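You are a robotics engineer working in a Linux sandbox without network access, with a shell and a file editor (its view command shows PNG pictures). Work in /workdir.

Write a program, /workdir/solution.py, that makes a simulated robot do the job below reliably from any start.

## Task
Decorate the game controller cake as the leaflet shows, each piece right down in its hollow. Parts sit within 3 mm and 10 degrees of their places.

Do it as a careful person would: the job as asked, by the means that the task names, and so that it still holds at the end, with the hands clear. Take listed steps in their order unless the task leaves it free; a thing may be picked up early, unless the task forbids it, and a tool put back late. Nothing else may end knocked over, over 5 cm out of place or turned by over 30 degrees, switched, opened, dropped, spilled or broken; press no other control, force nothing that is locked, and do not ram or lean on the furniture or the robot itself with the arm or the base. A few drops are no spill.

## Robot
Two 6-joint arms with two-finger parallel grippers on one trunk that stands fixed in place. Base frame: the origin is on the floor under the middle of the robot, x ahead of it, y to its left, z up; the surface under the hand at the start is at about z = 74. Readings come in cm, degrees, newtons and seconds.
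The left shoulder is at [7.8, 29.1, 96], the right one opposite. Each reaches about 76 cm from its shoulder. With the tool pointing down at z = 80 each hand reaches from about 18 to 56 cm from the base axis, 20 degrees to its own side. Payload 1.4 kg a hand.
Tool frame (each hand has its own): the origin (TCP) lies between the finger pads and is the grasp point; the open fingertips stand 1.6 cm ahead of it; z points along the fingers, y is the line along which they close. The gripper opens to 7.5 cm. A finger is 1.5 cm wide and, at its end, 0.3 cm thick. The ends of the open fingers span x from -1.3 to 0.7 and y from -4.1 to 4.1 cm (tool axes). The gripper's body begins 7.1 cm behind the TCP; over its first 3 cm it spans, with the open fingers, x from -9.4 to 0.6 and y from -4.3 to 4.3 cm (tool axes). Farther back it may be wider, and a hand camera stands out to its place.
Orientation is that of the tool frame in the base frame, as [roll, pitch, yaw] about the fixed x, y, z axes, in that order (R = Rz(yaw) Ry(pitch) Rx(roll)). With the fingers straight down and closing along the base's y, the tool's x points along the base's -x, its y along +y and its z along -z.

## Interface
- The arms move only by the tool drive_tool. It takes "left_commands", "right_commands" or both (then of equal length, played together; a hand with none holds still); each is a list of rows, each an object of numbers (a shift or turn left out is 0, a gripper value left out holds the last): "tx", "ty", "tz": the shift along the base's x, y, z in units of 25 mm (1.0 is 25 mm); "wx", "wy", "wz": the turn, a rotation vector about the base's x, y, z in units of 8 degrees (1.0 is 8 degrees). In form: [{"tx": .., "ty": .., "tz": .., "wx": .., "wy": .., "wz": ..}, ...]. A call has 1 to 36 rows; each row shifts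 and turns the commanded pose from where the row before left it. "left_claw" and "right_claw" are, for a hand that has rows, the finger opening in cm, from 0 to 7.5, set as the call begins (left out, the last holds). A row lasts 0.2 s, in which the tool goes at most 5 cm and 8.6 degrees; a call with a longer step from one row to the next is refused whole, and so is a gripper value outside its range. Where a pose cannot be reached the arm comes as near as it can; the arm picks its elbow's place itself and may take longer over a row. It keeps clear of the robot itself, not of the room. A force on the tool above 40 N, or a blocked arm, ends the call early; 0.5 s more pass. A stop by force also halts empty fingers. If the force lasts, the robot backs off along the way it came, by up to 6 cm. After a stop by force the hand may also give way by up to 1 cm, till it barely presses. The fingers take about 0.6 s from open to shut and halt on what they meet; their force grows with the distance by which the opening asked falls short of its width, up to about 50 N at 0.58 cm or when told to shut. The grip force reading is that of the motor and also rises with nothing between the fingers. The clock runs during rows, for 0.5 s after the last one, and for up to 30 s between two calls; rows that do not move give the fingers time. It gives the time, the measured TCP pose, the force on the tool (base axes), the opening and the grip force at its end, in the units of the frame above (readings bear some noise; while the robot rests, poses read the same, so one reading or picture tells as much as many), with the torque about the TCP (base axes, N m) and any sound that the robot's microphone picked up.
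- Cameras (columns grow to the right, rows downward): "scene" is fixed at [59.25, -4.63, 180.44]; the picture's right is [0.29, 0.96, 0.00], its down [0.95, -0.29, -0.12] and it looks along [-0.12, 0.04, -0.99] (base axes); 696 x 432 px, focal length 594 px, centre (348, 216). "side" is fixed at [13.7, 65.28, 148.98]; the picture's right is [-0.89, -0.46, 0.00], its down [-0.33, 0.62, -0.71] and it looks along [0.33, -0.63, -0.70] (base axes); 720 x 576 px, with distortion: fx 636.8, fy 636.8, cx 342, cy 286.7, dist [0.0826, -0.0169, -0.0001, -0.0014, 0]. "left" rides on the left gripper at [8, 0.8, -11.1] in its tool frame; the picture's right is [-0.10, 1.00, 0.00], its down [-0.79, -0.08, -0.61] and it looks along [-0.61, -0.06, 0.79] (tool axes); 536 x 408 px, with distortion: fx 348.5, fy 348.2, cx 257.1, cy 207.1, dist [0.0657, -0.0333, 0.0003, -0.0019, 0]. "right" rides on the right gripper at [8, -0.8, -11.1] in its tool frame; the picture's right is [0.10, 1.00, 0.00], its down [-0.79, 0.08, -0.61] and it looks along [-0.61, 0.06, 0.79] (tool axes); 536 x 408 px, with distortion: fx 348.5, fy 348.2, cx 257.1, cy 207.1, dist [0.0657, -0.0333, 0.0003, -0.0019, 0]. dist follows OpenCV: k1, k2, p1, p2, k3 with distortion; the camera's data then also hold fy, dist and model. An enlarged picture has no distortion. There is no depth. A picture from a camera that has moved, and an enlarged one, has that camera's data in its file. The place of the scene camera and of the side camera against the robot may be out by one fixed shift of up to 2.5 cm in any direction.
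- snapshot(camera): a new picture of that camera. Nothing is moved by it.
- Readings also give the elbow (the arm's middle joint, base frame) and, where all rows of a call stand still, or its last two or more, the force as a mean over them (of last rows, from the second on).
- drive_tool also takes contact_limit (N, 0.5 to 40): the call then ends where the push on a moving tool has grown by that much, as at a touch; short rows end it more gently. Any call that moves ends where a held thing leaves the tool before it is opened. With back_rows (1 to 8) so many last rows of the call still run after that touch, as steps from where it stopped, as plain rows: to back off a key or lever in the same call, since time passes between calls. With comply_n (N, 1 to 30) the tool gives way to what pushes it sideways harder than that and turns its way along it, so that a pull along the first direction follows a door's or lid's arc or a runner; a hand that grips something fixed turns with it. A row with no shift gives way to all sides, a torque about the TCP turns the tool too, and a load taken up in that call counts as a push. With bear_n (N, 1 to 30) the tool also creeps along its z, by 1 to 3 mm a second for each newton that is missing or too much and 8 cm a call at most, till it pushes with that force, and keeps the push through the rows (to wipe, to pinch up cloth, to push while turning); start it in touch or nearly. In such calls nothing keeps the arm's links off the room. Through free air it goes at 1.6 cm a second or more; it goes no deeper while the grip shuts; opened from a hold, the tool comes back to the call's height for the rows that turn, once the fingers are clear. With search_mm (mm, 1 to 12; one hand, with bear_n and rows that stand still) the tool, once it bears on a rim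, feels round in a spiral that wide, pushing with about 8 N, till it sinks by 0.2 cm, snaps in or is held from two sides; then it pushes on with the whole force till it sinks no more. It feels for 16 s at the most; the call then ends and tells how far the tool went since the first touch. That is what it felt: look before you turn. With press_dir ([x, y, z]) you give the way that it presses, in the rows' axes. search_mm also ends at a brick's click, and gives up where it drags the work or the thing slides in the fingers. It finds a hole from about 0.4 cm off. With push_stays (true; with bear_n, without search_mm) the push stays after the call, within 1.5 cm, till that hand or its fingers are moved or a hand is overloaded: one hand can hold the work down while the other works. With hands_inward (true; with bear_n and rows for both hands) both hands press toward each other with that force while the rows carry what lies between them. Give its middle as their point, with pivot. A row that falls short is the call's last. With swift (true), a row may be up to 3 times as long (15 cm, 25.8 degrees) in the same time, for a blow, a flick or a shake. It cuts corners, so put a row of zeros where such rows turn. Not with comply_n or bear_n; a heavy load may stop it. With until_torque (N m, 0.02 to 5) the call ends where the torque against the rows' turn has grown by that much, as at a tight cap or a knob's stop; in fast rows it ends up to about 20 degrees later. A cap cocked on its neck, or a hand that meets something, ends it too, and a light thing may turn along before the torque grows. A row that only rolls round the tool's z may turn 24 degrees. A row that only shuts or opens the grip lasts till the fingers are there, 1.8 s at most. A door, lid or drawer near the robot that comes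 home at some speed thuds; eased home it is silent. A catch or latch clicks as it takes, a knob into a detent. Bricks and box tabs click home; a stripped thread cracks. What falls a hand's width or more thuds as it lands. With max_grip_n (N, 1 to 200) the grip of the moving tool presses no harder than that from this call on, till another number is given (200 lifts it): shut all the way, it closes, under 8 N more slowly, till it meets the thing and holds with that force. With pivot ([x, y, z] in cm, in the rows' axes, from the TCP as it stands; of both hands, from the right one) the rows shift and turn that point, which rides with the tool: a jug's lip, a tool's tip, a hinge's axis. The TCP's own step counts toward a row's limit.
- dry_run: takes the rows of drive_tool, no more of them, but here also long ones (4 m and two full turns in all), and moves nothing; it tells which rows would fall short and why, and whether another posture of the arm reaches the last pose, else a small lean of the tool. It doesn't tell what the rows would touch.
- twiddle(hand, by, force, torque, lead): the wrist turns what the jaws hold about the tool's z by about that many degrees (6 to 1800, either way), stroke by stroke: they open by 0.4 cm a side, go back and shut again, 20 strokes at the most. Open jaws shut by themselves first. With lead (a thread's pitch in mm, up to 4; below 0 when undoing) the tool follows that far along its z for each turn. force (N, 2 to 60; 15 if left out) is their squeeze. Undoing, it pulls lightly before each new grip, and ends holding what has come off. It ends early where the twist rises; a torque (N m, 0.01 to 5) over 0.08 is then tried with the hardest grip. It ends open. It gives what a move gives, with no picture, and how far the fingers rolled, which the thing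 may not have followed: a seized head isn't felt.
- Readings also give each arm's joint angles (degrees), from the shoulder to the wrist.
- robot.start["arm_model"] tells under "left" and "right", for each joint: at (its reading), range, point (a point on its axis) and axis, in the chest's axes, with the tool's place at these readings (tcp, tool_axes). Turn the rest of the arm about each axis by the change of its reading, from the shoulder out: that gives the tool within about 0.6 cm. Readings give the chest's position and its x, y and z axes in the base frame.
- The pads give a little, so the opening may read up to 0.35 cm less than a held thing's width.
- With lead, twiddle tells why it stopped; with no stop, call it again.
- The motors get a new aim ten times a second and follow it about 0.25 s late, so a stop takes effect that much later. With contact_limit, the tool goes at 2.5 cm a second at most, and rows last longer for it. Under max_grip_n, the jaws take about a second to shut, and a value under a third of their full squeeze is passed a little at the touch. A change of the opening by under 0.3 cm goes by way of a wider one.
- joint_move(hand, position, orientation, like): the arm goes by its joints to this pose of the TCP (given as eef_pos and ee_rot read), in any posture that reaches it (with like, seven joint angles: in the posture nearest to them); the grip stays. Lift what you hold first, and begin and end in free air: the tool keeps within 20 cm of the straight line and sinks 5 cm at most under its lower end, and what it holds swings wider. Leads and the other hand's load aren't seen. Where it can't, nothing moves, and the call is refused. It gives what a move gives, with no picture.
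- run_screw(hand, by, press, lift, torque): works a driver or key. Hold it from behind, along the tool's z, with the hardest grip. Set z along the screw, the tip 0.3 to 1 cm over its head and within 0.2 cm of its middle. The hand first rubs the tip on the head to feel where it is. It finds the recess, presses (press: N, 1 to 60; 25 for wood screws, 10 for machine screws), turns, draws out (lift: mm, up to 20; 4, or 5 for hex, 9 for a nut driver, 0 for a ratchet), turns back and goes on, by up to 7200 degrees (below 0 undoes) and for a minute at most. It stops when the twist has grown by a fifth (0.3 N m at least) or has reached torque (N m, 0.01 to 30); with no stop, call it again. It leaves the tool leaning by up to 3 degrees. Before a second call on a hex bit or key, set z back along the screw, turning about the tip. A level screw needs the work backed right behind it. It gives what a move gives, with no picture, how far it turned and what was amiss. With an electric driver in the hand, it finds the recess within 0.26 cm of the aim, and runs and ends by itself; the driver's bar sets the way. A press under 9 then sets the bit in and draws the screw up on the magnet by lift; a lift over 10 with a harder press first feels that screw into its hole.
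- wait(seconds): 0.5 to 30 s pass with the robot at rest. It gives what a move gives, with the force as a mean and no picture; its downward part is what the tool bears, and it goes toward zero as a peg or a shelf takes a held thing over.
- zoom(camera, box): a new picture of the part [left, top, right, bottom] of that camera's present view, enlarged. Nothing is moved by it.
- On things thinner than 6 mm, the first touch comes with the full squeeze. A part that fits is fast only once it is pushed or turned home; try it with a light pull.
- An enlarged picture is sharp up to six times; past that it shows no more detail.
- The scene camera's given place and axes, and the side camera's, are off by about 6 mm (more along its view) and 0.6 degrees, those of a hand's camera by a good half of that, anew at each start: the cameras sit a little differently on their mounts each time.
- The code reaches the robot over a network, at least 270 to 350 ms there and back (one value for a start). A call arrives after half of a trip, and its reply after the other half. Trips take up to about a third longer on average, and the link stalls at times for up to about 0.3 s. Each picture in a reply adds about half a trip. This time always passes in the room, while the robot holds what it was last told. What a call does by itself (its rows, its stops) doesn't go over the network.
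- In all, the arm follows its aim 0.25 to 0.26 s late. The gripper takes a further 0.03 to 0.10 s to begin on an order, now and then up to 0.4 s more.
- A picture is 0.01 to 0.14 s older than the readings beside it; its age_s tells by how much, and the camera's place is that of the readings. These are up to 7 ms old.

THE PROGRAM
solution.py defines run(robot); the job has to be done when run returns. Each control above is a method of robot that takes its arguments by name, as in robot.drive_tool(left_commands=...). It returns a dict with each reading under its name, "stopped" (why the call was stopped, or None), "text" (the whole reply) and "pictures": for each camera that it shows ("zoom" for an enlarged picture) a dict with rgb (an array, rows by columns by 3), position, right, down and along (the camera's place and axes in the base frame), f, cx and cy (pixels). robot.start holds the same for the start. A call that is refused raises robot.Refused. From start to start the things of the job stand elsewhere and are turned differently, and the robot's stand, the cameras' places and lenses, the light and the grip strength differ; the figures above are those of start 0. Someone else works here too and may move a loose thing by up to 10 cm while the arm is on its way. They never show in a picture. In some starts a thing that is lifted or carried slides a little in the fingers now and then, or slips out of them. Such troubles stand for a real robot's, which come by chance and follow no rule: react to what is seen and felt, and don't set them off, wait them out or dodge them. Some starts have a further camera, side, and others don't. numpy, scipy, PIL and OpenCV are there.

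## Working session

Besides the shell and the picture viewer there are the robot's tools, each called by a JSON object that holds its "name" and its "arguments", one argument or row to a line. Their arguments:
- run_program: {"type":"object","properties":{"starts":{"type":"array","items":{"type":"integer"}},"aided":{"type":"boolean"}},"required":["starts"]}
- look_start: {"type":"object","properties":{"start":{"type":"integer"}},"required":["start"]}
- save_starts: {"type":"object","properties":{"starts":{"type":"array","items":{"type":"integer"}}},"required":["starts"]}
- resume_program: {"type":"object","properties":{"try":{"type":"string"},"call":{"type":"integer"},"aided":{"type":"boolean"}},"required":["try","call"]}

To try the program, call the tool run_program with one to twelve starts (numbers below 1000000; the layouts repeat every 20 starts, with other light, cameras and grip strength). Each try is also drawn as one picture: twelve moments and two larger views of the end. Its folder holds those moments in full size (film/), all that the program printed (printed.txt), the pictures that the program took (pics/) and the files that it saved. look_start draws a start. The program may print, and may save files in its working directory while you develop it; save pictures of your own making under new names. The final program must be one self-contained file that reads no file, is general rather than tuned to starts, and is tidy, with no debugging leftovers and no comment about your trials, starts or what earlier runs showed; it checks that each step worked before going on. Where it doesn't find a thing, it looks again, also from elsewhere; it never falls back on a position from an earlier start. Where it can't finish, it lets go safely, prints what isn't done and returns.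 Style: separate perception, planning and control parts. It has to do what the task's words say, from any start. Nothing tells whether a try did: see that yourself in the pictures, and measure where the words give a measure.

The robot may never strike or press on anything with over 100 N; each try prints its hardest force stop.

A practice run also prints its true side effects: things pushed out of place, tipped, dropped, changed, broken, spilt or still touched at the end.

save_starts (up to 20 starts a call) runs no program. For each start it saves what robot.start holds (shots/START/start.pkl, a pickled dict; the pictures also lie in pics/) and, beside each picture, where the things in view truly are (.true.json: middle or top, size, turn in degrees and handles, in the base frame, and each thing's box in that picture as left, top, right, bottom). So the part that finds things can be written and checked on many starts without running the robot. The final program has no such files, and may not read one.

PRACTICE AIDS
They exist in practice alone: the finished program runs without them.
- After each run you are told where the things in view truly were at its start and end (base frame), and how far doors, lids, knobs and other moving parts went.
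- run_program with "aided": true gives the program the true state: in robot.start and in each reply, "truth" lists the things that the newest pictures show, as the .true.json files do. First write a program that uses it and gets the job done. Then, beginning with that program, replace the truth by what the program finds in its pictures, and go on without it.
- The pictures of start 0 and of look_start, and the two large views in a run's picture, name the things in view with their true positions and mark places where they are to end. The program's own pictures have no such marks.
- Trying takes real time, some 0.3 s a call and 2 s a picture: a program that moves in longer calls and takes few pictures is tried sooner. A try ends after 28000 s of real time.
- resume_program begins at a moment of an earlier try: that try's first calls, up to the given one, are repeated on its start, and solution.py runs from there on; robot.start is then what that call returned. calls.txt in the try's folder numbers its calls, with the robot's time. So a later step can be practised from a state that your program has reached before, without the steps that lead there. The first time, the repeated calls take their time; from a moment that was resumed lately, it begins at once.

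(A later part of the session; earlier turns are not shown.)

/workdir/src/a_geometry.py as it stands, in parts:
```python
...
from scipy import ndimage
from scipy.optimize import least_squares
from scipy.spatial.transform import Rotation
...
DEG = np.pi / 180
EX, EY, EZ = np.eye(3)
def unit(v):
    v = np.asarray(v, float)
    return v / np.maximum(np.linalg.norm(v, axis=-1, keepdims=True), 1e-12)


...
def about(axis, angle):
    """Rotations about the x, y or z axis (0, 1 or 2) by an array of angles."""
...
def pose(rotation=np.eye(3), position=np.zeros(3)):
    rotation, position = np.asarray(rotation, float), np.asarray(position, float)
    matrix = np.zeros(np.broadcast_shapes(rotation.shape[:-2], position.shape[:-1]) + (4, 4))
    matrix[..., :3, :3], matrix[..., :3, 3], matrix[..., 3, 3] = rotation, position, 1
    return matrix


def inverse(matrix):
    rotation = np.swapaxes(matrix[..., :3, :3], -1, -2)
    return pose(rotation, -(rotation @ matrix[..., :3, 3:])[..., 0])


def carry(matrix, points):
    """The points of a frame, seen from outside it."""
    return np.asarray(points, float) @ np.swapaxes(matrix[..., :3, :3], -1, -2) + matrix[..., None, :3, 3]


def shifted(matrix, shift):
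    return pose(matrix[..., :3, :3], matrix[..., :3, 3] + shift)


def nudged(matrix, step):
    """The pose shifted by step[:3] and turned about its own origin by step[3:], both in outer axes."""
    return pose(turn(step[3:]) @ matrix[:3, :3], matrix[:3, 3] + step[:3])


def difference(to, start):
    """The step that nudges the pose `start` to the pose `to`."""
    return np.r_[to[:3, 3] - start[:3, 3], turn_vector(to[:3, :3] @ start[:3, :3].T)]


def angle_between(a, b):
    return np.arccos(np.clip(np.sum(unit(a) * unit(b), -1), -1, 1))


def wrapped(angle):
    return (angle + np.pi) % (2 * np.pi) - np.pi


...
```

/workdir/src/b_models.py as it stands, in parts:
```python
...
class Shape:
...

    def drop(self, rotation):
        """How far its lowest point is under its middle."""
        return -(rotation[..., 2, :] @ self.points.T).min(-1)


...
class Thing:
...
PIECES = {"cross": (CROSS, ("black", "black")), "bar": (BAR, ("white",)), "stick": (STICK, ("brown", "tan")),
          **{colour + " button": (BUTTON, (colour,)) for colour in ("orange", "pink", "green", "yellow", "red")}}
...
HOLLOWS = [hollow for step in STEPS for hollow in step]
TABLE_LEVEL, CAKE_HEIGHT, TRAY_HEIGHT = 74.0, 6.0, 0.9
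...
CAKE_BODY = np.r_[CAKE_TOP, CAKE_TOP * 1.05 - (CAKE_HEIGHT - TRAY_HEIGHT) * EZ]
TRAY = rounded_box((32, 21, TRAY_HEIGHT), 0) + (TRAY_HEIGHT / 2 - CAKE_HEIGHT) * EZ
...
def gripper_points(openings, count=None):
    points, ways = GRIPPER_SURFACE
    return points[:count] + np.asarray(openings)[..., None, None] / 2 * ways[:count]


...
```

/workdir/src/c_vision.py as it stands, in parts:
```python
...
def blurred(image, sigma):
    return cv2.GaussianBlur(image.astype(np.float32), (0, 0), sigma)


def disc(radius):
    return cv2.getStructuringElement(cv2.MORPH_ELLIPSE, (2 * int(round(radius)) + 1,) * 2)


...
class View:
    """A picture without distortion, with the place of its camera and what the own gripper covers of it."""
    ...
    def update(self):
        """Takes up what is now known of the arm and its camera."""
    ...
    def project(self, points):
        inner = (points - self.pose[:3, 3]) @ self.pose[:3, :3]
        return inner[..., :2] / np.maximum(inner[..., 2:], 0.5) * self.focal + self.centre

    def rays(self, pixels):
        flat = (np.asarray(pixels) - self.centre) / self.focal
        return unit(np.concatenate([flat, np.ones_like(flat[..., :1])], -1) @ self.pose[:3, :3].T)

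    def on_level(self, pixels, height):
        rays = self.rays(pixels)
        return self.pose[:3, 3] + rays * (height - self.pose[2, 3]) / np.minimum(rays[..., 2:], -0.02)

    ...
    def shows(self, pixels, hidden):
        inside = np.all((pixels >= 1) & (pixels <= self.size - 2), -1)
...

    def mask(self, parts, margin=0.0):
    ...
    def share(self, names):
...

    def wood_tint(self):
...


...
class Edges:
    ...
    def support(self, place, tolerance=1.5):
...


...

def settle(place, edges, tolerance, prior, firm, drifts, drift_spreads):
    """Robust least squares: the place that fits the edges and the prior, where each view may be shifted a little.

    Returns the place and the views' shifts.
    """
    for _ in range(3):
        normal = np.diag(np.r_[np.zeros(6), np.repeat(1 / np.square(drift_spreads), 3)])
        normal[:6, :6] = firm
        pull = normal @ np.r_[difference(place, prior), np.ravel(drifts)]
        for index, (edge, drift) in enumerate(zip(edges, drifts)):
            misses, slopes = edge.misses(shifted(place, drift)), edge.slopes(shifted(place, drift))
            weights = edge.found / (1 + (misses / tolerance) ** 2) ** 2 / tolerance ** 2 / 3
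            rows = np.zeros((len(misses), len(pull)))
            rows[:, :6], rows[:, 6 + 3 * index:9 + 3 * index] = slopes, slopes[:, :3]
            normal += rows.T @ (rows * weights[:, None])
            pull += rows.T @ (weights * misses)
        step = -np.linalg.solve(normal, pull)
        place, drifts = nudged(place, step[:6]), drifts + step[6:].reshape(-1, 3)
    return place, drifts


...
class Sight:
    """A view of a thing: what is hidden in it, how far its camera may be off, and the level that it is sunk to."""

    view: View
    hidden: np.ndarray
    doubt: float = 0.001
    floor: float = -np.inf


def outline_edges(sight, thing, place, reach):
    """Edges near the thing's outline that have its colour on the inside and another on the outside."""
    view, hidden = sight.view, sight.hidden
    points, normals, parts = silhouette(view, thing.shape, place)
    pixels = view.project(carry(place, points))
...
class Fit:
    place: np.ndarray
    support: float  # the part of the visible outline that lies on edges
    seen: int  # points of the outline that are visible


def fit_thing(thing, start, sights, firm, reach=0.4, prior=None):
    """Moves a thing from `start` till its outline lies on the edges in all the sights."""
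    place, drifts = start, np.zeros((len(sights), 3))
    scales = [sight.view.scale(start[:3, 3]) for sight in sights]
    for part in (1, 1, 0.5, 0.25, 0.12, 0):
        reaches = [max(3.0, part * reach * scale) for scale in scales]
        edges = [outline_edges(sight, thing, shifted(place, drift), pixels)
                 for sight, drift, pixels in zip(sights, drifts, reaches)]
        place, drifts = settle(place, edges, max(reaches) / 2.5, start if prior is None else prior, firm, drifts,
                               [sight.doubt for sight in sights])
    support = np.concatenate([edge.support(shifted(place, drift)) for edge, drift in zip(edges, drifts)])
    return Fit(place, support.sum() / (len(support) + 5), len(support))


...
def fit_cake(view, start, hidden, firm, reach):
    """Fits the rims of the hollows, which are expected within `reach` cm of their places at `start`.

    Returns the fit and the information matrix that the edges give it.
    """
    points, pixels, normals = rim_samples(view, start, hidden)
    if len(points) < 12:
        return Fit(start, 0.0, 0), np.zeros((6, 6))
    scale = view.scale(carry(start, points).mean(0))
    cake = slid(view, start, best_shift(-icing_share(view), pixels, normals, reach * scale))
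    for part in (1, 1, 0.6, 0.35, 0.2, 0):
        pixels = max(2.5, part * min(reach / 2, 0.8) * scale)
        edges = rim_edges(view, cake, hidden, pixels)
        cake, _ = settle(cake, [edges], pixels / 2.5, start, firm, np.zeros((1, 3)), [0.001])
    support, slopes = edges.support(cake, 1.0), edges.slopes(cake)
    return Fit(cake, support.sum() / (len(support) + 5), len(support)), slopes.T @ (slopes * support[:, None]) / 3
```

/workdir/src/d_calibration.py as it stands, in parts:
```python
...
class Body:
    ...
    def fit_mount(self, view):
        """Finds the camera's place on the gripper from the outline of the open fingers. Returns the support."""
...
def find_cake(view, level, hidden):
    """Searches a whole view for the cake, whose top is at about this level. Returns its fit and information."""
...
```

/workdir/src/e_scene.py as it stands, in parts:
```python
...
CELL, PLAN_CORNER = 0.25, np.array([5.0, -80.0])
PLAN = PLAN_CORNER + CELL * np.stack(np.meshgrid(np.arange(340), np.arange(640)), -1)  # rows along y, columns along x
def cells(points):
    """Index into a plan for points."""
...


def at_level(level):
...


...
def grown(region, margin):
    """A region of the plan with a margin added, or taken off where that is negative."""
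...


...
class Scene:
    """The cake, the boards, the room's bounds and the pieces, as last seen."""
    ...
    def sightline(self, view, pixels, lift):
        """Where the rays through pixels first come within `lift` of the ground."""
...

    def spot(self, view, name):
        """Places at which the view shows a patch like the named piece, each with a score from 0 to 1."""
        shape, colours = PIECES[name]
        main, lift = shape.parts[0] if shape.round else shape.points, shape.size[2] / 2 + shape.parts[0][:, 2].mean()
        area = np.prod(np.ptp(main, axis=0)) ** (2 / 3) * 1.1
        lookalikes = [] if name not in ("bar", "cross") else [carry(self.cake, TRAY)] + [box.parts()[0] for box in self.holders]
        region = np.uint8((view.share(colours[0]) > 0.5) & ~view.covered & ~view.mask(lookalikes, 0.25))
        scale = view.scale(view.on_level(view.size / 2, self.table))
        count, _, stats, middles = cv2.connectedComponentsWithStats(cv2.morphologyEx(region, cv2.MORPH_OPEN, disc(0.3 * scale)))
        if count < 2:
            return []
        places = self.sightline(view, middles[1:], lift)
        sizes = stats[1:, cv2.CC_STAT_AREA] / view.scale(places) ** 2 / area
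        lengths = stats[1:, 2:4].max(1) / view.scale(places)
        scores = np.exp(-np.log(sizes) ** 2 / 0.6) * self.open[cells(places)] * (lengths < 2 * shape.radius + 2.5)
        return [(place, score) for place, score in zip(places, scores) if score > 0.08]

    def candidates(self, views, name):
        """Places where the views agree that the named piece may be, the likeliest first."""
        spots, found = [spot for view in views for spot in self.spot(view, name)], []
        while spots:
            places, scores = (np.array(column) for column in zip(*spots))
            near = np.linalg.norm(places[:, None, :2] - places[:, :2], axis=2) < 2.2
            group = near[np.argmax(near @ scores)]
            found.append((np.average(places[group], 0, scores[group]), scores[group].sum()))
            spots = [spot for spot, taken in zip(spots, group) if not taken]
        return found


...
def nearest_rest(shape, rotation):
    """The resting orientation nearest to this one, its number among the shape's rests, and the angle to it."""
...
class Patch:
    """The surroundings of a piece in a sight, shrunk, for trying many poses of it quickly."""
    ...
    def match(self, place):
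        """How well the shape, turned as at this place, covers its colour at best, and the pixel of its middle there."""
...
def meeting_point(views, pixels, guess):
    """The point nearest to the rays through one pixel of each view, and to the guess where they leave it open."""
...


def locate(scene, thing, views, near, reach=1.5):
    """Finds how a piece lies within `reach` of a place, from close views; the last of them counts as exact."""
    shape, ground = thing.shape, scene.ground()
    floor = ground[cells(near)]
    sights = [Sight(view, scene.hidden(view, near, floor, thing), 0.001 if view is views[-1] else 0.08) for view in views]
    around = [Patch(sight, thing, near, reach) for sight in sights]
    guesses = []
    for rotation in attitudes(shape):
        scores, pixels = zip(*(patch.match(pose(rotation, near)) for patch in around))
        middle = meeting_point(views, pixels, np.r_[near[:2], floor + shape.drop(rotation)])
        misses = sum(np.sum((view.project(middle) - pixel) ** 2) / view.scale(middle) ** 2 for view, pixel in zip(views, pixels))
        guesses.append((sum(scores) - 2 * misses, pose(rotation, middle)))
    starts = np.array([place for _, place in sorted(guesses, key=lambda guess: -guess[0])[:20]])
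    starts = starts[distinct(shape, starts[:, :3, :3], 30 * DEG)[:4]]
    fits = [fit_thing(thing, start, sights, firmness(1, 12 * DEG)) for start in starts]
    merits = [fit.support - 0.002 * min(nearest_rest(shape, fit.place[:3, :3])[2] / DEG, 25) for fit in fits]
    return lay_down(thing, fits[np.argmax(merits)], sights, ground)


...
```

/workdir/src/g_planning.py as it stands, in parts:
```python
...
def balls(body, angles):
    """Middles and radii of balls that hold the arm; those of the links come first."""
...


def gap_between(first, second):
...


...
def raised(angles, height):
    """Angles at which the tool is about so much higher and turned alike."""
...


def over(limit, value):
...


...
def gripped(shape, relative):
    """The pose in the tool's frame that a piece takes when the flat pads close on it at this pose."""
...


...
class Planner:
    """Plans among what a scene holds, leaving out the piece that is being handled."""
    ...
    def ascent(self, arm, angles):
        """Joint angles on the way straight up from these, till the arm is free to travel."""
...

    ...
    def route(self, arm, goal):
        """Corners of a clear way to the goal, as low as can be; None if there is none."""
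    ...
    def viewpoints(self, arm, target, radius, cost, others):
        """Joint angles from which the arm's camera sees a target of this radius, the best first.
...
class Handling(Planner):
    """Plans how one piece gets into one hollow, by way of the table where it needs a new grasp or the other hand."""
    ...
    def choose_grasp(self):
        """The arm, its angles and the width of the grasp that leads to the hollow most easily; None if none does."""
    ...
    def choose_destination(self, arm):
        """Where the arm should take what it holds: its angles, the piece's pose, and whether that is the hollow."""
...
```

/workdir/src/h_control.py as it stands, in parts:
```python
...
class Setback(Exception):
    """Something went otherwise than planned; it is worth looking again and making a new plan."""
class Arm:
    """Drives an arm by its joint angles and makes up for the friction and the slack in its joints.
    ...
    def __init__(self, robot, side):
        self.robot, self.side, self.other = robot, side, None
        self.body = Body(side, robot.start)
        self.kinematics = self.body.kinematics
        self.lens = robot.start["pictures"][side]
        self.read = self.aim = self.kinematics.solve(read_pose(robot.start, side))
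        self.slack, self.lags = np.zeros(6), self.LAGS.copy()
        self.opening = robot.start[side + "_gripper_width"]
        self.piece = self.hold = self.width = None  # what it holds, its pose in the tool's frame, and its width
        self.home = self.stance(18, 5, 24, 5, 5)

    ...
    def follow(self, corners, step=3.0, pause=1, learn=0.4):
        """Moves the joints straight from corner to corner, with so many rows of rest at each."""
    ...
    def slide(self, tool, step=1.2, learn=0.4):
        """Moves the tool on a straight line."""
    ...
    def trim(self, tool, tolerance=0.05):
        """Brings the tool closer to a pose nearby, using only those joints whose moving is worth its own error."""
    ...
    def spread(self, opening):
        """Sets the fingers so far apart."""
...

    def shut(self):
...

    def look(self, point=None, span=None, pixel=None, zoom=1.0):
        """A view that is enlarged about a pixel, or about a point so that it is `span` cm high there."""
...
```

```bash
cd /workdir && python - <<'E'
p='/workdir/src/c_vision.py'; s=open(p).read()
s=s.replace("def settle(place, edges, tolerance, prior, firm, drifts, drift_spreads):","def settle(place, edges, tolerance, prior, firm, drifts, drift_firms):")
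s=s.replace('''        normal = np.diag(np.r_[np.zeros(6), np.repeat(1 / np.square(drift_spreads), 3)])
        normal[:6, :6] = firm
''','''        normal = block_diag(firm, *drift_firms)
''')
s=s.replace('''    doubt: float = 0.001
    floor: float = -np.inf
''','''    doubt: float = 0.001
    depth_doubt: float = 0.0
    floor: float = -np.inf

    def firmness(self, point):
        along = self.depth_doubt * unit(point - self.view.pose[:3, 3])
        return np.linalg.inv(self.doubt ** 2 * np.eye(3) + np.outer(along, along))
''')
s=s.replace("[sight.doubt for sight in sights])","[sight.firmness(start[:3, 3]) for sight in sights])")
s=s.replace("np.zeros((1, 3)), [0.001])","np.zeros((1, 3)), [1e6 * np.eye(3)])")
s=s.replace("    seen: int  # points of the outline that are visible\n","    seen: int  # points of the outline that are visible\n    drifts: np.ndarray = None  # for each sight, how far from the place it shows the thing\n    supports: list = None  # for each sight\n")
s=s.replace('''    support = np.concatenate([edge.support(shifted(place, drift)) for edge, drift in zip(edges, drifts)])
    return Fit(place, support.sum() / (len(support) + 5), len(support))
''','''    supports = [edge.support(shifted(place, drift)) for edge, drift in zip(edges, drifts)]
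    seen = sum(map(len, supports))
    return Fit(place, sum(map(np.sum, supports)) / (seen + 5), seen, drifts, [row.sum() / (len(row) + 5) for row in supports])
''')
open(p,'w').write(s)
p='/workdir/src/a_geometry.py'; s=open(p).read()
s=s.replace("from scipy.optimize","from scipy.linalg import block_diag\nfrom scipy.optimize")
open(p,'w').write(s)
p='/workdir/src/e_scene.py'; s=open(p).read()
a=s.index("    def spot(");b=s.index("    def candidates(")
s=s[:a]+'''    def blotches(self, view, name, scale):
        """Middles, areas and lengths, in pixels, of what has the named piece's colour and isn't known to be something else."""
        parts = [part for piece in self.pieces if piece.sure and piece.name == name for part in piece.parts()]
        if name in ("bar", "cross"):
            parts += [carry(self.cake, TRAY)] + [holder.parts()[0] for holder in self.holders]
        region = np.uint8((view.share(PIECES[name][1][0]) > 0.5) & ~view.covered & ~view.mask(parts, 0.2))
        _, _, stats, middles = cv2.connectedComponentsWithStats(cv2.morphologyEx(region, cv2.MORPH_OPEN, disc(0.3 * scale)))
        return middles[1:], stats[1:, cv2.CC_STAT_AREA], stats[1:, 2:4].max(1)

    def spot(self, view, name):
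        """Places at which the view shows something like the named piece, each with a score from 0 to 1."""
        shape = PIECES[name][0]
        middles, areas, lengths = self.blotches(view, name, view.scale(view.on_level(view.size / 2, self.table)))
        if not len(middles):
            return []
        places = self.sightline(view, middles, shape.size[2] / 2 + shape.parts[0][:, 2].mean())
        scales = view.scale(places)
        scores = np.exp(-np.log(areas / scales ** 2 / shape.area()) ** 2 / 0.6)
        scores *= self.open[cells(places)] * (lengths / scales < 2 * shape.radius + 2.5)
        return [(place, score) for place, score in zip(places, scores) if score > 0.08]

    def pick_out(self, view, name, near, reach):
        """The pixel of what looks most like the named piece within `reach` of a place; None if nothing does."""
        scale = view.scale(near)
        middles, areas, _ = self.blotches(view, name, scale)
        misses = np.linalg.norm(middles - view.project(near), axis=1) / scale
        costs = np.log(areas / scale ** 2 / PIECES[name][0].area()) ** 2 + (misses / reach) ** 2 + 100 * (misses > reach)
        return middles[np.argmin(costs)] if len(costs) and costs.min() < 4 else None

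'''+s[b:]
s=s.replace("0.001 if view is views[-1] else 0.08)","0.001 if view is views[0] else 0.08)").replace("the last of them counts as exact","the first of them counts as exact")
s+='''

def refit(thing, start, sights, firm, reach, turn_axis):
    """Fits a thing that is expected at a pose, but may have shifted by up to `reach` and turned a little about an axis."""
    fit = fit_thing(thing, start, sights, firm)
    if min(fit.supports) > 0.7:
        return fit
    around, fits = [Patch(sight, thing, start[:3, 3], reach) for sight in sights], [fit]
    for angle in (0, -15, 15):
        place = nudged(start, np.r_[0, 0, 0, angle * DEG * turn_axis])
        pixels = [patch.match(place)[1] for patch in around]
        place[:3, 3] = meeting_point([sight.view for sight in sights], pixels, start[:3, 3])
        fits.append(fit_thing(thing, place, sights, firm))
    best = max(fits, key=lambda fit: fit.support)
    return best if best.support > fit.support + 0.04 else fit


def anchor(view, scene, guess, hidden, reach):
    """The view set right by the rims of the cake, and the cake's pose as it first showed; None if they don't show."""
    parts = [part for piece in scene.pieces if piece.sure for part in piece.parts()]
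    hidden = view.mask([carry(guess @ inverse(scene.cake), part) for part in parts], 0.2) | hidden | view.covered
    fit, _ = fit_cake(view, guess, hidden, firmness(0.4, 0.5 * DEG), reach)
    return (view.anchored(fit.place, scene.cake), fit) if fit.support > 0.45 else (None, fit)
'''
open(p,'w').write(s)
p='/workdir/src/b_models.py'; s=open(p).read()
s=s.replace('''    def drop(self, rotation):''','''    def area(self):
        """About how large its main colour shows from any side."""
        return 1.1 * np.prod(np.ptp(self.parts[0] if self.round else self.points, axis=0)) ** (2 / 3)

    def drop(self, rotation):''')
open(p,'w').write(s)
E
cat > src/i_job.py <<'E'

# =====================================================================================================================
# The job: looking round, then picking, regrasping and setting in piece by piece, with a check after each step.
# =====================================================================================================================

# Poses of each hand for the first look round: distance and bearing from its base, height, lean and heading.
SURVEY = ((25, 8, 25, 5, 8), (33, 4, 29, 15, 4), (37, -32, 28, 15, -15), (29, -42, 25, 5, -15))


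def looking_down(elevation, unlike=None, angle=50):
    """Cost of a view: it should be near, look down by this many degrees, and differ by an angle from a direction."""
    def cost(rays, distances):
        differing = 0 if unlike is None else (over(angle_between(rays, unlike) / DEG, angle) / 15) ** 2
        return ((np.arcsin(-rays[:, 2]) / DEG - elevation) / 10) ** 2 + distances / 6 + differing
    return cost


def looking_along(direction, distance):
    def cost(rays, distances):
        return (angle_between(rays, direction) / (12 * DEG)) ** 2 + ((distances - distance) / 6) ** 2
    return cost


class Lookout:
    """Moves the arms about and keeps the scene up to date with their cameras."""

    def __init__(self, robot):
        self.arms = left, right = Arm(robot, "left"), Arm(robot, "right")
        left.other, right.other = right, left
        self.scene = None

    def rise(self, arm, planner):
        path = planner.ascent(arm, arm.angles)
        if len(path) > 1:
            arm.follow(path[:0:-3][::-1], 1.2, 0)

    def travel(self, arm, goals, planner):
        """Takes the arm to the first of the goals that it can get to, parking the other arm if that is in the way."""
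        self.rise(arm, planner)
        for parked in (False, True):
            for goal in goals:
                corners = planner.route(arm, goal)
                if corners:
                    return arm.follow(corners)
            if parked or arm.other.piece:
                break
            self.park(arm.other)
        raise Setback(f"there is no clear way for the {arm.side} arm")

    def park(self, arm):
        planner = Planner(self.scene, arm.piece)
        self.rise(arm, planner)
        arm.follow(planner.route(arm, arm.home) or [raised(arm.angles, 10), arm.home])

    def face(self, arm, planner, target, radius, cost):
        """Brings the arm's camera to a good place for seeing the target."""
        if arm.opening < 7 and not arm.piece:
            self.rise(arm, planner)
            arm.spread(OPEN)
        others = arm.other.angles if arm.other.busy else arm.other.home
        goals = planner.viewpoints(arm, target, radius, cost, others)
        if not arm.other.busy and len(goals) and gap_between(balls(arm.body, goals[0]), balls(arm.other.body, arm.other.angles)) < 12:
            self.park(arm.other)
        if not len(goals) or np.abs(goals[0] - arm.angles).max() > 2 * DEG:
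            self.travel(arm, goals[:6], planner)

    def nearer_first(self, point):
        return sorted(self.arms, key=lambda arm: np.linalg.norm(point - arm.kinematics.base))

    def survey(self):
        """Looks over the table with both hands, and calibrates them on the cake. Returns the views."""
        views = []
        for arm in self.arms:
            arm.spread(OPEN)
            arm.follow([arm.home])
        for arm in self.arms:
            mounted = False
            for stance in SURVEY:
                arm.follow([arm.stance(*stance)])
                views.append(arm.look())
                if not mounted:
                    arm.body.tint = views[-1].wood_tint()
                    mounted = arm.body.fit_mount(arm.look(pixel=(257, 190), zoom=1.8)) > 0.5
            arm.follow([arm.home])
        cake = self.calibrate(views, None)
        self.scene = Scene(cake, views)
        planner = Planner(self.scene)
        for arm in self.arms:
            toward = unit((cake[:3, 3] - arm.kinematics.base) * [1, 1, 0])
            for heading, elevation in ((-30, 60), (0, 30), (30, 50)):
                direction = about(2, heading * DEG) @ toward - np.tan(elevation * DEG) * EZ
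                self.face(arm, planner, cake[:3, 3], 3, looking_along(direction, 30))
                views.append(arm.look(cake[:3, 3], 27))
            self.park(arm)
        self.scene = Scene(self.calibrate(views, cake), views)
        return views

    def calibrate(self, views, cake):
        """Finds the cake in the views, near the given pose if there is one, and calibrates the arms. Returns its pose."""
        bodies = [arm.body for arm in self.arms]
        for _ in range(3 if cake is None else 2):
            for view in views:
                view.update()
            found = [find_cake(view, TABLE_LEVEL + CAKE_HEIGHT, view.covered) if cake is None else
                     fit_cake(view, cake, view.covered, firmness(1, 1.5 * DEG), 2) for view in views]
            found = [(view, fit, information) for view, (fit, information) in zip(views, found) if fit.support > 0.55 and fit.seen > 60]
            if not found:
                raise Setback("the cake is not to be seen")
            best = max((fit for _, fit, _ in found), key=lambda fit: fit.support ** 2 * fit.seen)
            cake = calibrate(bodies, [(view, inverse(view.pose) @ fit.place, information) for view, fit, information in found],
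                             best.place if cake is None else cake)
        for view in views:
            view.update()
        return cake

    def examine(self, piece):
        """Takes a steep and a low look at where a piece is thought to be. Tells whether it is there."""
        scene, shape, near = self.scene, piece.shape, piece.pose[:3, 3]
        piece.sure, arm = False, self.nearer_first(near)[0]
        planner, views, pixels = Planner(scene, piece), [], []
        for elevation in (60, 25):
            unlike = views[0].rays(pixels[0]) if views else None
            self.face(arm, planner, near, shape.radius, looking_down(elevation, unlike))
            views.append(arm.look(near, 2 * shape.radius + 6))
            pixels.append(scene.pick_out(views[-1], piece.name, near, 2 + shape.radius))
            if pixels[0] is None:
                return False
            if pixels[-1] is not None:
                near = meeting_point(views, pixels, near)
        fit = locate(scene, piece, views, near, 1 + abs(shape.parts[0][:, 2].mean()))
        piece.pose, piece.sure = fit.place, fit.support > 0.55
        return piece.sure

    def take_stock(self, views):
        """Finds the pieces that the views show, and looks at each closely."""
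        scene, wanted = self.scene, [hollow.piece for hollow in HOLLOWS]
        likely = {name: scene.candidates(views, name)[:wanted.count(name) + 2] for name in PIECES}
        for name, found in likely.items():
            scene.pieces += [Thing(name, *PIECES[name], pose(position=place)) for place, _ in found[:max(1, wanted.count(name))]]
        for piece in sorted(scene.pieces, key=lambda piece: -piece.pose[1, 3]):
            if piece.name in wanted and not self.examine(piece):
                scene.pieces.remove(piece)

    def search(self, name, near):
        """Looks round for a piece, starting near a place and going on to whatever hasn't been seen yet."""
        scene, tried = self.scene, []
        distances = np.linalg.norm(PLAN - near[:2], axis=-1)
        reach = np.min([np.linalg.norm(PLAN - arm.kinematics.base[:2], axis=-1) for arm in self.arms], 0)
        unseen = np.float32(scene.open & (reach < 68) & (PLAN[..., 0] > 22)) * (0.1 + np.exp(-(distances / 12) ** 2))
        for number in range(12):
            ground = scene.ground()
            index = np.unravel_index(np.argmax(blurred(unseen, 3 / CELL) * scene.open), unseen.shape)
            target, planner = np.r_[PLAN[index], ground[index] + 1], Planner(scene)
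            arm = self.nearer_first(target)[int(number % 3 == 2)]
            try:
                self.face(arm, planner, target, 1, looking_along(-EZ, 40))
            except Setback:
                continue
            view = arm.look()
            for place, _ in sorted(scene.spot(view, name), key=lambda spot: -spot[1])[:3]:
                if all(np.linalg.norm(place - other) > 2 for other in tried[-6:]):
                    tried.append(place)
                    piece = Thing(name, *PIECES[name], pose(position=place))
                    if self.examine(piece):
                        scene.pieces.append(piece)
                        return piece
            points = at_level(ground)
            hidden = view.covered | (view.mask([carry(scene.cake, CAKE_BODY)], 0.5))
            shown = view.shows(view.project(points), view.covered) & (view.shows(view.project(points), hidden) | (ground > scene.cake[2, 3] - 1))
            unseen *= np.where(grown(shown, -1.5), 0.03, 1) * np.where(np.linalg.norm(PLAN - target[:2], axis=-1) < 3, 0.3, 1)
        raise Setback(f"no {name} is to be found")


class Decorator(Lookout):
    """Takes the pieces to their hollows."""

    def __init__(self, robot):
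        super().__init__(robot)
        self.filled = {}  # hollow: piece

    def spare(self, hollow):
        """A piece for the hollow, seen closely."""
        scene, seat = self.scene, (self.scene.cake @ hollow.seat())[:3, 3]
        loose = [piece for piece in scene.pieces if piece.name == hollow.piece and piece not in self.filled.values()]
        loose.sort(key=lambda piece: (piece.sure, np.linalg.norm(piece.pose[:3, 3] - seat)))
        if loose and (loose[0].sure or self.examine(loose[0])):
            return loose[0]
        if loose:
            scene.pieces.remove(loose[0])
        return self.search(hollow.piece, loose[0].pose[:3, 3] if loose else seat)

    def approach(self, arm, angles, planner):
        """Takes the arm to where it can come straight down to these angles."""
        self.travel(arm, planner.ascent(arm, angles)[-1:], planner)

    def pick(self, handling):
        """Picks up the piece. Returns the arm that holds it."""
        scene, piece, choice = self.scene, handling.piece, handling.choose_grasp()
        if not choice:
            piece.sure = False
            raise Setback(f"there is no way to grasp the {piece.name}")
        arm, angles, width = choice
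        self.rise(arm, handling)
        arm.spread(min(width + 2 * PICK_GAP, OPEN))
        self.approach(arm, angles, handling)
        piece.sure, middle = False, piece.pose[:3, 3]
        view = arm.look(middle, 2 * piece.shape.radius + 4)
        sight = Sight(view, scene.hidden(view, middle, scene.ground()[cells(middle)], piece))
        fit = refit(piece, piece.pose, [sight], firmness([0.4, 0.4, 0.08], np.array([1, 1, 3]) * DEG), 1.0, EZ)
        move = difference(fit.place, piece.pose)
        if fit.support < 0.5 or np.linalg.norm(move[:3]) > 0.9 or np.linalg.norm(move[3:]) > 10 * DEG:
            raise Setback(f"the {piece.name} is no longer where it was")
        tool = shifted(arm.body.tool(angles), move[:3]) if piece.shape.round else fit.place @ inverse(piece.pose) @ arm.body.tool(angles)
        piece.pose = fit.place
        arm.slide(shifted(tool, 0.5 * (arm.tool[2, 3] - tool[2, 3]) * EZ))
        arm.slide(tool)
        arm.trim(tool, 0.07)
        hold = gripped(piece.shape, inverse(arm.tool) @ piece.pose)
        arm.shut()
        if not width - 0.5 < arm.opening < width + 0.3:
            arm.spread(min(width + 2 * PICK_GAP, OPEN))
            raise Setback(f"the fingers missed the {piece.name}")
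        arm.piece, arm.hold, arm.width = piece, hold, width
        self.rise(arm, handling)
        self.check_hold(arm)
        return arm

    def check_hold(self, arm):
        """Looks how the piece sits in the fingers."""
        start = arm.tool @ arm.hold
        view = arm.look(start[:3, 3], 2 * arm.piece.shape.radius + 2.5)
        firm = firmness([0.25, 0.08, 0.25], np.array([1.5, 5, 1.5]) * DEG, view.tool[:3, :3])
        fit = refit(arm.piece, view.tool @ arm.hold, [Sight(view, view.covered)], firm, 1.0, view.tool[:3, 1])
        if fit.support > 0.4:
            arm.hold = inverse(view.tool) @ fit.place

    def put_down(self, arm, handling, angles, place):
        """Leaves the held piece on the table, to be grasped anew."""
        piece = arm.piece
        self.approach(arm, angles, handling)
        self.check_hold(arm)
        tool = place @ inverse(arm.hold)
        arm.slide(shifted(tool, 1.5 * EZ))
        arm.slide(shifted(tool, -0.1 * EZ), 0.5, 0)
        piece.pose = pose(nearest_rest(piece.shape, place[:3, :3])[0], place[:3, 3])
        arm.spread(min(arm.width + 2 * PICK_GAP, OPEN))
        self.rise(arm, handling)

    def watch(self, arm, target, span, guess, reach, hidden=()):
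        """A view of a place on the cake that is set right by the cake's rims, and the cake's pose as the arm has it."""
        view = arm.look(target, span)
        anchored, fit = anchor(view, self.scene, guess, view.mask(hidden, 0.3), reach)
        if anchored is None:
            raise Setback("the cake's hollows are not where they were")
        return anchored, fit.place

    def measure(self, arm, hollow, cakes, reach):
        """Sees with both cameras where the held piece is over the cake. Returns the cake's pose as the arm should take it."""
        scene, piece, watcher = self.scene, arm.piece, arm.other
        target = carry(scene.cake, [(*hollow.place, 0.5)])[0]
        load = [carry(arm.tool @ arm.hold, part) for part in piece.shape.parts]
        own, cakes[arm] = self.watch(arm, target, 11, cakes[arm], reach, load)
        other, cakes[watcher] = self.watch(watcher, target, 11, cakes[watcher], reach, load)
        placed = [part for other_piece in self.filled.values() for part in other_piece.parts()]
        start = own.tool @ arm.hold
        sights = [Sight(own, own.gripper | scene.hidden(own, start[:3, 3], scene.cake[2, 3], piece), 0.01, 0.3),
                  Sight(other, other.gripper | other.mask(arm.parts(own.tool), 0.2), 0.01, 0.3)]
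        firm = firmness(0.4, np.array([1.5, 4, 1.5]) * DEG, own.tool[:3, :3])
        fit = refit(piece, start, sights, firm, 1.0, own.tool[:3, 1])
        if min(fit.supports) < 0.35:
            raise Setback(f"the {piece.name} doesn't show clearly in the fingers")
        arm.hold = inverse(own.tool) @ shifted(fit.place, fit.drifts[0])
        return arm.tool @ arm.hold @ inverse(fit.place) @ scene.cake

    def insert(self, arm, handling, angles, place):
        """Sets the held piece into its hollow while the other hand's camera watches, and lets go of it."""
        scene, hollow, piece = self.scene, handling.hollow, arm.piece
        seat = pose((inverse(scene.cake) @ place)[:3, :3], hollow.seat()[:3, 3])
        target = carry(scene.cake, [(*hollow.place, 0.4)])[0]
        self.approach(arm, angles, handling)
        own_ray = target - (arm.body.tool(angles) @ arm.body.mount)[:3, 3]
        self.face(arm.other, handling, target, 0.8, looking_down(32, own_ray, 75))
        cakes = {each: scene.cake for each in self.arms}
        cake = self.measure(arm, hollow, cakes, 1.0)

        def tool_at(height):
            return shifted(cake @ seat, (hollow.depth + height) * EZ) @ inverse(arm.hold)

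        for attempt in range(4):
            arm.slide(tool_at(1.0))
            arm.slide(tool_at(0.45))
            for _ in range(3):
                cake = self.measure(arm, hollow, cakes, 0.25)
                miss = difference(tool_at(0.3), arm.tool)
                arm.trim(tool_at(0.3))
                if np.linalg.norm(miss[:2]) < 0.15:
                    break
            down = tool_at(-hollow.depth - 0.1)
            tips = carry(down, gripper_points(arm.opening, 4))[:, 2].min() - cake[2, 3]
            down = shifted(down, over(tips, 0) * EZ)
            arm.slide(down, 0.25, 0)
            if difference(tool_at(0), arm.tool)[2] > 0.35:
                break
        else:
            raise Setback(f"the {piece.name} won't go into its hollow")
        piece.pose = scene.cake @ seat
        arm.spread(arm.width + 2 * RELEASE_GAP)
        arm.slide(shifted(arm.tool, 1.5 * EZ), 0.5)
        self.rise(arm, handling)
        self.verify(hollow, piece, [self.watch(each, target, 11, cakes[each], 0.5, piece.parts())[0] for each in (arm, arm.other)])

    def verify(self, hollow, piece, views):
        """Takes the hollow as filled if the views show the piece right down in it."""
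        scene = self.scene
        level, middle = scene.cake[2, 3], piece.pose[:3, 3]
        sights = [Sight(view, scene.hidden(view, middle, level, piece), 0.01, 0.3, level + 0.15) for view in views]
        fit = fit_thing(piece, piece.pose, sights, firmness(0.3, 4 * DEG), 0.3)
        miss = difference(fit.place, piece.pose)
        if fit.support < 0.5 or np.linalg.norm(miss[:3]) > 0.25 or angle_between(fit.place[:3, 2], piece.pose[:3, 2]) > 8 * DEG:
            raise Setback(f"the {piece.name} doesn't sit right")
        piece.sure, self.filled[hollow] = True, piece

    def fill(self, hollow):
        for _ in range(10):
            try:
                handling = Handling(self.scene, self.arms, self.spare(hollow), hollow)
                arm = self.pick(handling)
                arm.busy = True
                destination = handling.choose_destination(arm)
                if not destination:
                    raise Setback("there is nowhere to put the piece")
                angles, place, final = destination
                (self.insert if final else self.put_down)(arm, handling, angles, place)
                if final:
                    return True
            except Setback as setback:
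                print(f"{hollow.piece}: {setback}")
                if any(arm.piece for arm in self.arms):
                    return False
            finally:
                for arm in self.arms:
                    arm.busy = False
        return False


def run(robot):
    job = Decorator(robot)
    job.take_stock(job.survey())
    for hollow in HOLLOWS:
        if not job.fill(hollow):
            break
    for arm in job.arms:
        job.park(arm)
E
sed -i 's/self.robot, self.side, self.other = robot, side, None/self.robot, self.side, self.other, self.busy = robot, side, None, False/' src/h_control.py
cat > exp/devtail.py <<'E'

# ---------------- dev instrumentation ----------------
import pickle, time, traceback, functools
np.set_printoptions(precision=2,suppress=True,linewidth=200)
EVENTS=[]; COUNT=[0]; MOVES=[]; JOB=[None]; T0=time.time()
def _gs(self):
    return {k:v for k,v in self.__dict__.items() if k not in('image','features','shares','gripper','covered')}
View.__getstate__=_gs
View.__copy__=lambda self:(lambda v:(v.__dict__.update(self.__dict__),v)[1])(object.__new__(View))
def snap_scene(sc): return dict(cake=sc.cake.copy(),pieces=[(p.name,p.pose.copy(),p.sure) for p in sc.pieces])
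def vinfo(v): return dict(n=v.n,pose=v.pose.copy(),tool=v.tool.copy(),focal=v.focal,centre=v.centre,opening=v.opening,tint=v.tint,other=v.other_arm,posture=v.posture,side=v.side)
def sinfo(s): return dict(view=vinfo(s.view),hidden=np.packbits(s.hidden),doubt=s.doubt,depth_doubt=s.depth_doubt,floor=s.floor)
def P(*a): print(f'[{COUNT[0]}]',*a,flush=True)
def wrap(owner,name,after=None,before=None):
    f=getattr(owner,name) if owner else globals()[name]
    def g(*a,**k):
        c=before(*a,**k) if before else None
        r=f(*a,**k)
        if after: after(r,c,*a,**k)
        return r
    setattr(owner,name,g) if owner else globals().__setitem__(name,g)
def a_look(v,c,arm,*a,**k): COUNT[0]+=1; v.n=COUNT[0]; v.side=arm.side; EVENTS.append(('look',vinfo(v)))
wrap(Arm,'look',a_look)
wrap(Arm,'follow',lambda r,c,arm,corners,*a,**k: MOVES.append((arm.side,c[0],np.array(corners),arm.angles,c[1],a,COUNT[0])),lambda arm,*a,**k:(arm.angles,arm.lags.copy()))
def dsc(f): return f"{f.place[:3,3]} tilt {angle_between(f.place[:3,2],EZ)/DEG:.0f} s{np.round(f.supports,2)} n{f.seen}"
def a_loc(f,c,scene,thing,views,near,reach=1.5):
    P('locate',thing.name,dsc(f),'el',[int(np.arcsin(-unit(near-v.pose[:3,3])[2])/DEG) for v in views]); EVENTS.append(('locate',dict(name=thing.name,views=[vinfo(v) for v in views],near=near,reach=reach,place=f.place,scene=snap_scene(scene),index=scene.pieces.index(thing) if thing in scene.pieces else None)))
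wrap(None,'locate',a_loc)
def a_refit(f,c,thing,start,sights,firm,reach,axis):
    d=difference(f.place,start); P('refit',sys._getframe(2).f_code.co_name,d[:3],d[3:]/DEG,'s',np.round(f.supports,2),f.seen); EVENTS.append(('refit',dict(name=thing.name,start=start,sights=[sinfo(s) for s in sights],firm=firm,reach=reach,axis=axis,place=f.place,drifts=f.drifts,by=sys._getframe(2).f_code.co_name)))
import sys
wrap(None,'refit',a_refit)
def a_anchor(r,c,view,scene,guess,hidden,reach):
    f=r[1]; EVENTS.append(('anchor',dict(view=vinfo(view),guess=guess,hidden=np.packbits(hidden),reach=reach,place=f.place,scene=snap_scene(scene),support=f.support)))
    if f.support<.7 or f.seen<40 or VERBOSE: P('  anchor',view.side,difference(f.place,guess)[:3],f'{f.support:.2f}',f.seen)
wrap(None,'anchor',a_anchor)
def a_meas(cake,c,job,arm,hollow,cakes,reach):
    R=inverse(cake)@arm.tool@arm.hold; P('  piece-seat',R[:3,3]-hollow.seat()[:3,3],'tilt %.1f'%(np.arccos(abs(R[2,2]))/DEG),'yaw %.1f'%(wrapped(4*np.arctan2(R[1,0],R[0,0]))/4/DEG))
wrap(Decorator,'measure',a_meas)
wrap(Arm,'trim',lambda r,c,arm,tool,*a:P('  trim',c[0],'->',difference(tool,arm.tool)[:3],len(MOVES)-c[1]),lambda arm,tool,*a:(difference(tool,arm.tool)[:3],len(MOVES)))
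wrap(Arm,'slide',lambda r,c,arm,tool,step=1.2,learn=.4:P('  pressed',difference(tool,arm.tool)[:3]) if learn==0 else None)
wrap(Arm,'shut',lambda r,c,arm:P('shut',arm.side,arm.opening,'lean %.0f'%(np.arcsin(-arm.tool[2,0])/DEG)))
wrap(Handling,'choose_destination',lambda r,c,h,arm:P('dest',r and (r[1][:3,3],'tilt %.0f'%(angle_between(r[1][:3,2],EZ)/DEG),r[2],'bend %.0f'%((r[0][2]-arm.kinematics.crank)/DEG))))
_ft=fit_thing
def fit_thing(thing,start,sights,firm,reach=.4,prior=None):
    f=_ft(thing,start,sights,firm,reach,prior)
    if sys._getframe(1).f_code.co_name=='verify':
        d=difference(f.place,start); P('verify',thing.name,d[:3],d[3:]/DEG,np.round(f.supports,2),f.seen); EVENTS.append(('refit',dict(name=thing.name,start=start,sights=[sinfo(s) for s in sights],firm=firm,reach=reach,axis=EZ,place=f.place,drifts=f.drifts,by='verify')))
    return f
wrap(Decorator,'__init__',lambda r,c,job,robot:JOB.__setitem__(0,job))
wrap(Decorator,'fill',None,lambda job,h:P('=====',h.piece,'t %.0f cpu %.0f'%(time.time()-T0,time.process_time())))
def a_survey(views,c,job):
    sc=job.scene; P('cake',sc.cake[:3,3],'%.1f'%np.degrees(np.arctan2(sc.cake[1,0],sc.cake[0,0])),len(sc.boards),len(sc.holders))
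    EVENTS.append(('scene',dict(cake=sc.cake,boards=[b.pose for b in sc.boards],holders=[b.pose for b in sc.holders],open=np.packbits(sc.open),bounds=np.float16(sc.bounds-sc.table),views=[vinfo(v) for v in views],
      bodies={a.side:(a.body.mount,a.body.tint,a.body.errors) for a in job.arms})))
wrap(Lookout,'survey',a_survey)
_run=run
def run(robot):
    cv2.setNumThreads(1)
    try: _run(robot)
    except Exception: traceback.print_exc(file=sys.stdout)
    finally:
        P('end t %.0f cpu %.0f'%(time.time()-T0,time.process_time()))
        st={k:(v if k!='pictures' else {c:{a:b for a,b in p.items() if a!='rgb'} for c,p in v.items()}) for k,v in robot.start.items()}
        pickle.dump(dict(events=EVENTS,moves=MOVES,start=st),open('ev.pkl','wb'))
E
cat > build.sh <<'E'
#!/bin/bash
# build.sh [final|verbose] [extra file]
cd /workdir
if [ "$1" = final ]; then cat src/[a-z]_*.py > solution.py
else (echo "import os; os.environ['OMP_NUM_THREADS']=os.environ['OPENBLAS_NUM_THREADS']='1'"; cat src/[a-z]_*.py; [ "$1" = verbose ] && echo "VERBOSE=True" || echo "VERBOSE=False"; [ -n "$2" ] && cat $2; cat exp/devtail.py) > solution.py; fi
python -m py_compile solution.py && wc -l solution.py
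E
chmod +x build.sh; ./build.sh verbose
```

```text
1978 solution.py
```

{"name": "run_program", "arguments": {
  "starts": [10],
  "aided": true
}}

```text
start 10: the program ran to its end; ended at 542 s after 204 calls; force stops 0; side effects: pad key is still touched; picture: runs/016_start10/film.png
truly, at the start (base frame, cm): controller cake middle [51.7, 2.3, 77.0], turned -85.0 degrees; pink sugar button middle [37.3, -18.3, 75.0], turned -141.0 degrees; green sugar button middle [36.1, -23.1, 75.0], turned 118.0 degrees; yellow sugar button middle [63.6, -32.3, 75.0], turned 5.0 degrees; orange sugar button middle [36.4, -3.5, 75.0], turned -151.0 degrees; sugar cross middle [43.9, 32.9, 75.9], turned 80.0 degrees; sugar bar middle [54.2, 35.2, 75.9], turned 95.0 degrees; chocolate thumb stick middle [61.8, 37.8, 76.4], turned -74.0 degrees; sugar bar middle [37.0, 22.4, 74.9], turned -137.0 degrees; chocolate thumb stick middle [63.0, 26.1, 76.4], turned -34.0 degrees; red sugar button middle [46.5, -30.5, 75.9], turned 90.0 degrees; button board middle [51.5, -26.5, 74.5], turned -90.0 degrees; stick board middle [51.5, 29.5, 75.4], turned -90.0 degrees
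truly, at the end (base frame, cm): controller cake middle [51.7, 2.3, 77.0], turned -85.0 degrees; pink sugar button middle [37.3, -18.3, 75.0], turned -141.0 degrees; green sugar button middle [36.1, -23.1, 75.0], turned 118.0 degrees; yellow sugar button middle [63.6, -32.3, 75.0], turned 5.0 degrees; orange sugar button middle [36.4, -3.5, 75.0], turned -151.0 degrees; sugar cross middle [53.4, 11.3, 80.3], turned 95.0 degrees; sugar bar middle [23.3, 31.4, 96.3], turned 95.0 degrees; chocolate thumb stick middle [61.8, 37.8, 76.4], turned -74.0 degrees; sugar bar middle [55.2, 4.7, 80.3], turned 95.0 degrees; chocolate thumb stick middle [70.0, 20.7, 76.4], turned 139.0 degrees; red sugar button middle [46.5, -30.5, 75.9], turned 90.0 degrees; button board middle [51.5, -26.5, 74.5], turned -90.0 degrees; stick board middle [51.5, 29.5, 75.4], turned -90.0 degrees
1 -0.01] 0.95 236
[50] refit measure [-0.01 -0.02 -0.01] [ 0.24 -0.19 -0.17] s [0.89 0.91] 122
[50]   piece-seat [-0.34  0.28  1.58] tilt 0.7 yaw 0.1
[50]   trim [-0.24 -0.36 -0.48] -> [-0.4   0.13 -0.44] 3
[51]   anchor left [ 0.11  0.07 -0.01] 0.90 159
[52]   anchor right [-0.01  0.02  0.  ] 0.96 222
[52] refit measure [-0.    0.01  0.01] [ 0.13 -0.05 -0.03] s [0.88 0.9 ] 122
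[52]   piece-seat [0.12 0.27 1.47] tilt 1.1 yaw 0.1
[52]   trim [-0.26  0.08 -0.37] -> [ 0.11 -0.04 -0.13] 3
[53]   anchor left [0.02 0.05 0.02] 0.90 149
[54]   anchor right [ 0.01  0.01 -0.03] 0.83 177
[54] refit measure [ 0.   -0.03 -0.01] [-0.1   0.01  0.1 ] s [0.9  0.91] 120
[54]   piece-seat [-0.09 -0.13  1.14] tilt 0.3 yaw 0.2
[54]   trim [ 0.13 -0.08 -0.04] -> [ 0.02  0.07 -0.04] 3
[54]   pressed [-0.04  0.05 -0.34]
[55]   anchor left [-0.1  -0.05  0.07] 0.91 180
[56]   anchor right [-0.01  0.03  0.  ] 0.86 183
[56] verify bar [-0.01  0.08  0.23] [ 0.15 -2.28 -0.05] [0.88 0.79] 59
[56] ===== bar t 561 cpu 76
[57] refit pick [ 0.04 -0.17  0.01] [0.22 0.26 0.56] s [0.84] 160
[57]   trim [0.15 0.05 0.  ] -> [ 0.08 -0.14  0.03] 3
[57] shut left 2.54 lean 37
[58] refit check_hold [-0.06 -0.01 -0.11] [-0.62  0.05  0.2 ] s [0.48] 88
[58] dest (array([25.  ,  9.5 , 74.53]), 'tilt 90', False, 'bend 108')
[59] refit check_hold [ 0.07 -0.14 -0.28] [9.17 5.08 0.03] s [0.94] 90
[59]   pressed [-0.13  0.16 -0.63]
[61] locate bar [25.62  8.61 74.67] tilt 90 s[0.95 0.92] n261 el [60, 26]
[62] refit pick [-0.22  0.28  0.09] [-0.14  0.02 -0.17] s [0.96] 160
[62]   trim [-0.15  0.19 -0.14] -> [-0.06  0.09 -0.08] 3
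[62] shut left 2.53 lean -30
[63] refit check_hold [ 0.04 -0.1   0.07] [-0.06  0.    0.42] s [0.92] 102
[63] dest (array([30.75, -9.5 , 74.91]), 'tilt 13', False, 'bend 111')
[64] refit check_hold [-0.    0.01 -0.  ] [-0.12  0.12  0.05] s [0.51] 103
[64]   pressed [-0.17  0.11 -0.3 ]
[66] locate bar [31.38 -8.97 74.92] tilt 0 s[0.72 0.78] n260 el [61, 34]
[67] refit pick [-0.43 -0.25  0.01] [-1.02 -0.04  0.23] s [0.95] 160
[67]   trim [ 0.01 -0.01 -0.04] -> [ 0.01 -0.01 -0.04] 0
[67] shut left 2.54 lean 31
[68] refit check_hold [-0.   -0.03  0.1 ] [-0.36 -0.13 -0.3 ] s [0.89] 114
[68] dest (array([53.93,  2.17, 80.28]), 'tilt 0', True, 'bend 44')
[69]   anchor left [-0.09 -0.41 -0.13] 0.93 284
[70]   anchor right [ 0.07  0.08 -0.15] 0.95 341
[70] refit measure [-0.   -0.11  0.02] [0.41 0.11 0.12] s [0.27 0.8 ] 135
bar: the bar doesn't show clearly in the fingers
[70] end t 738 cpu 94
```

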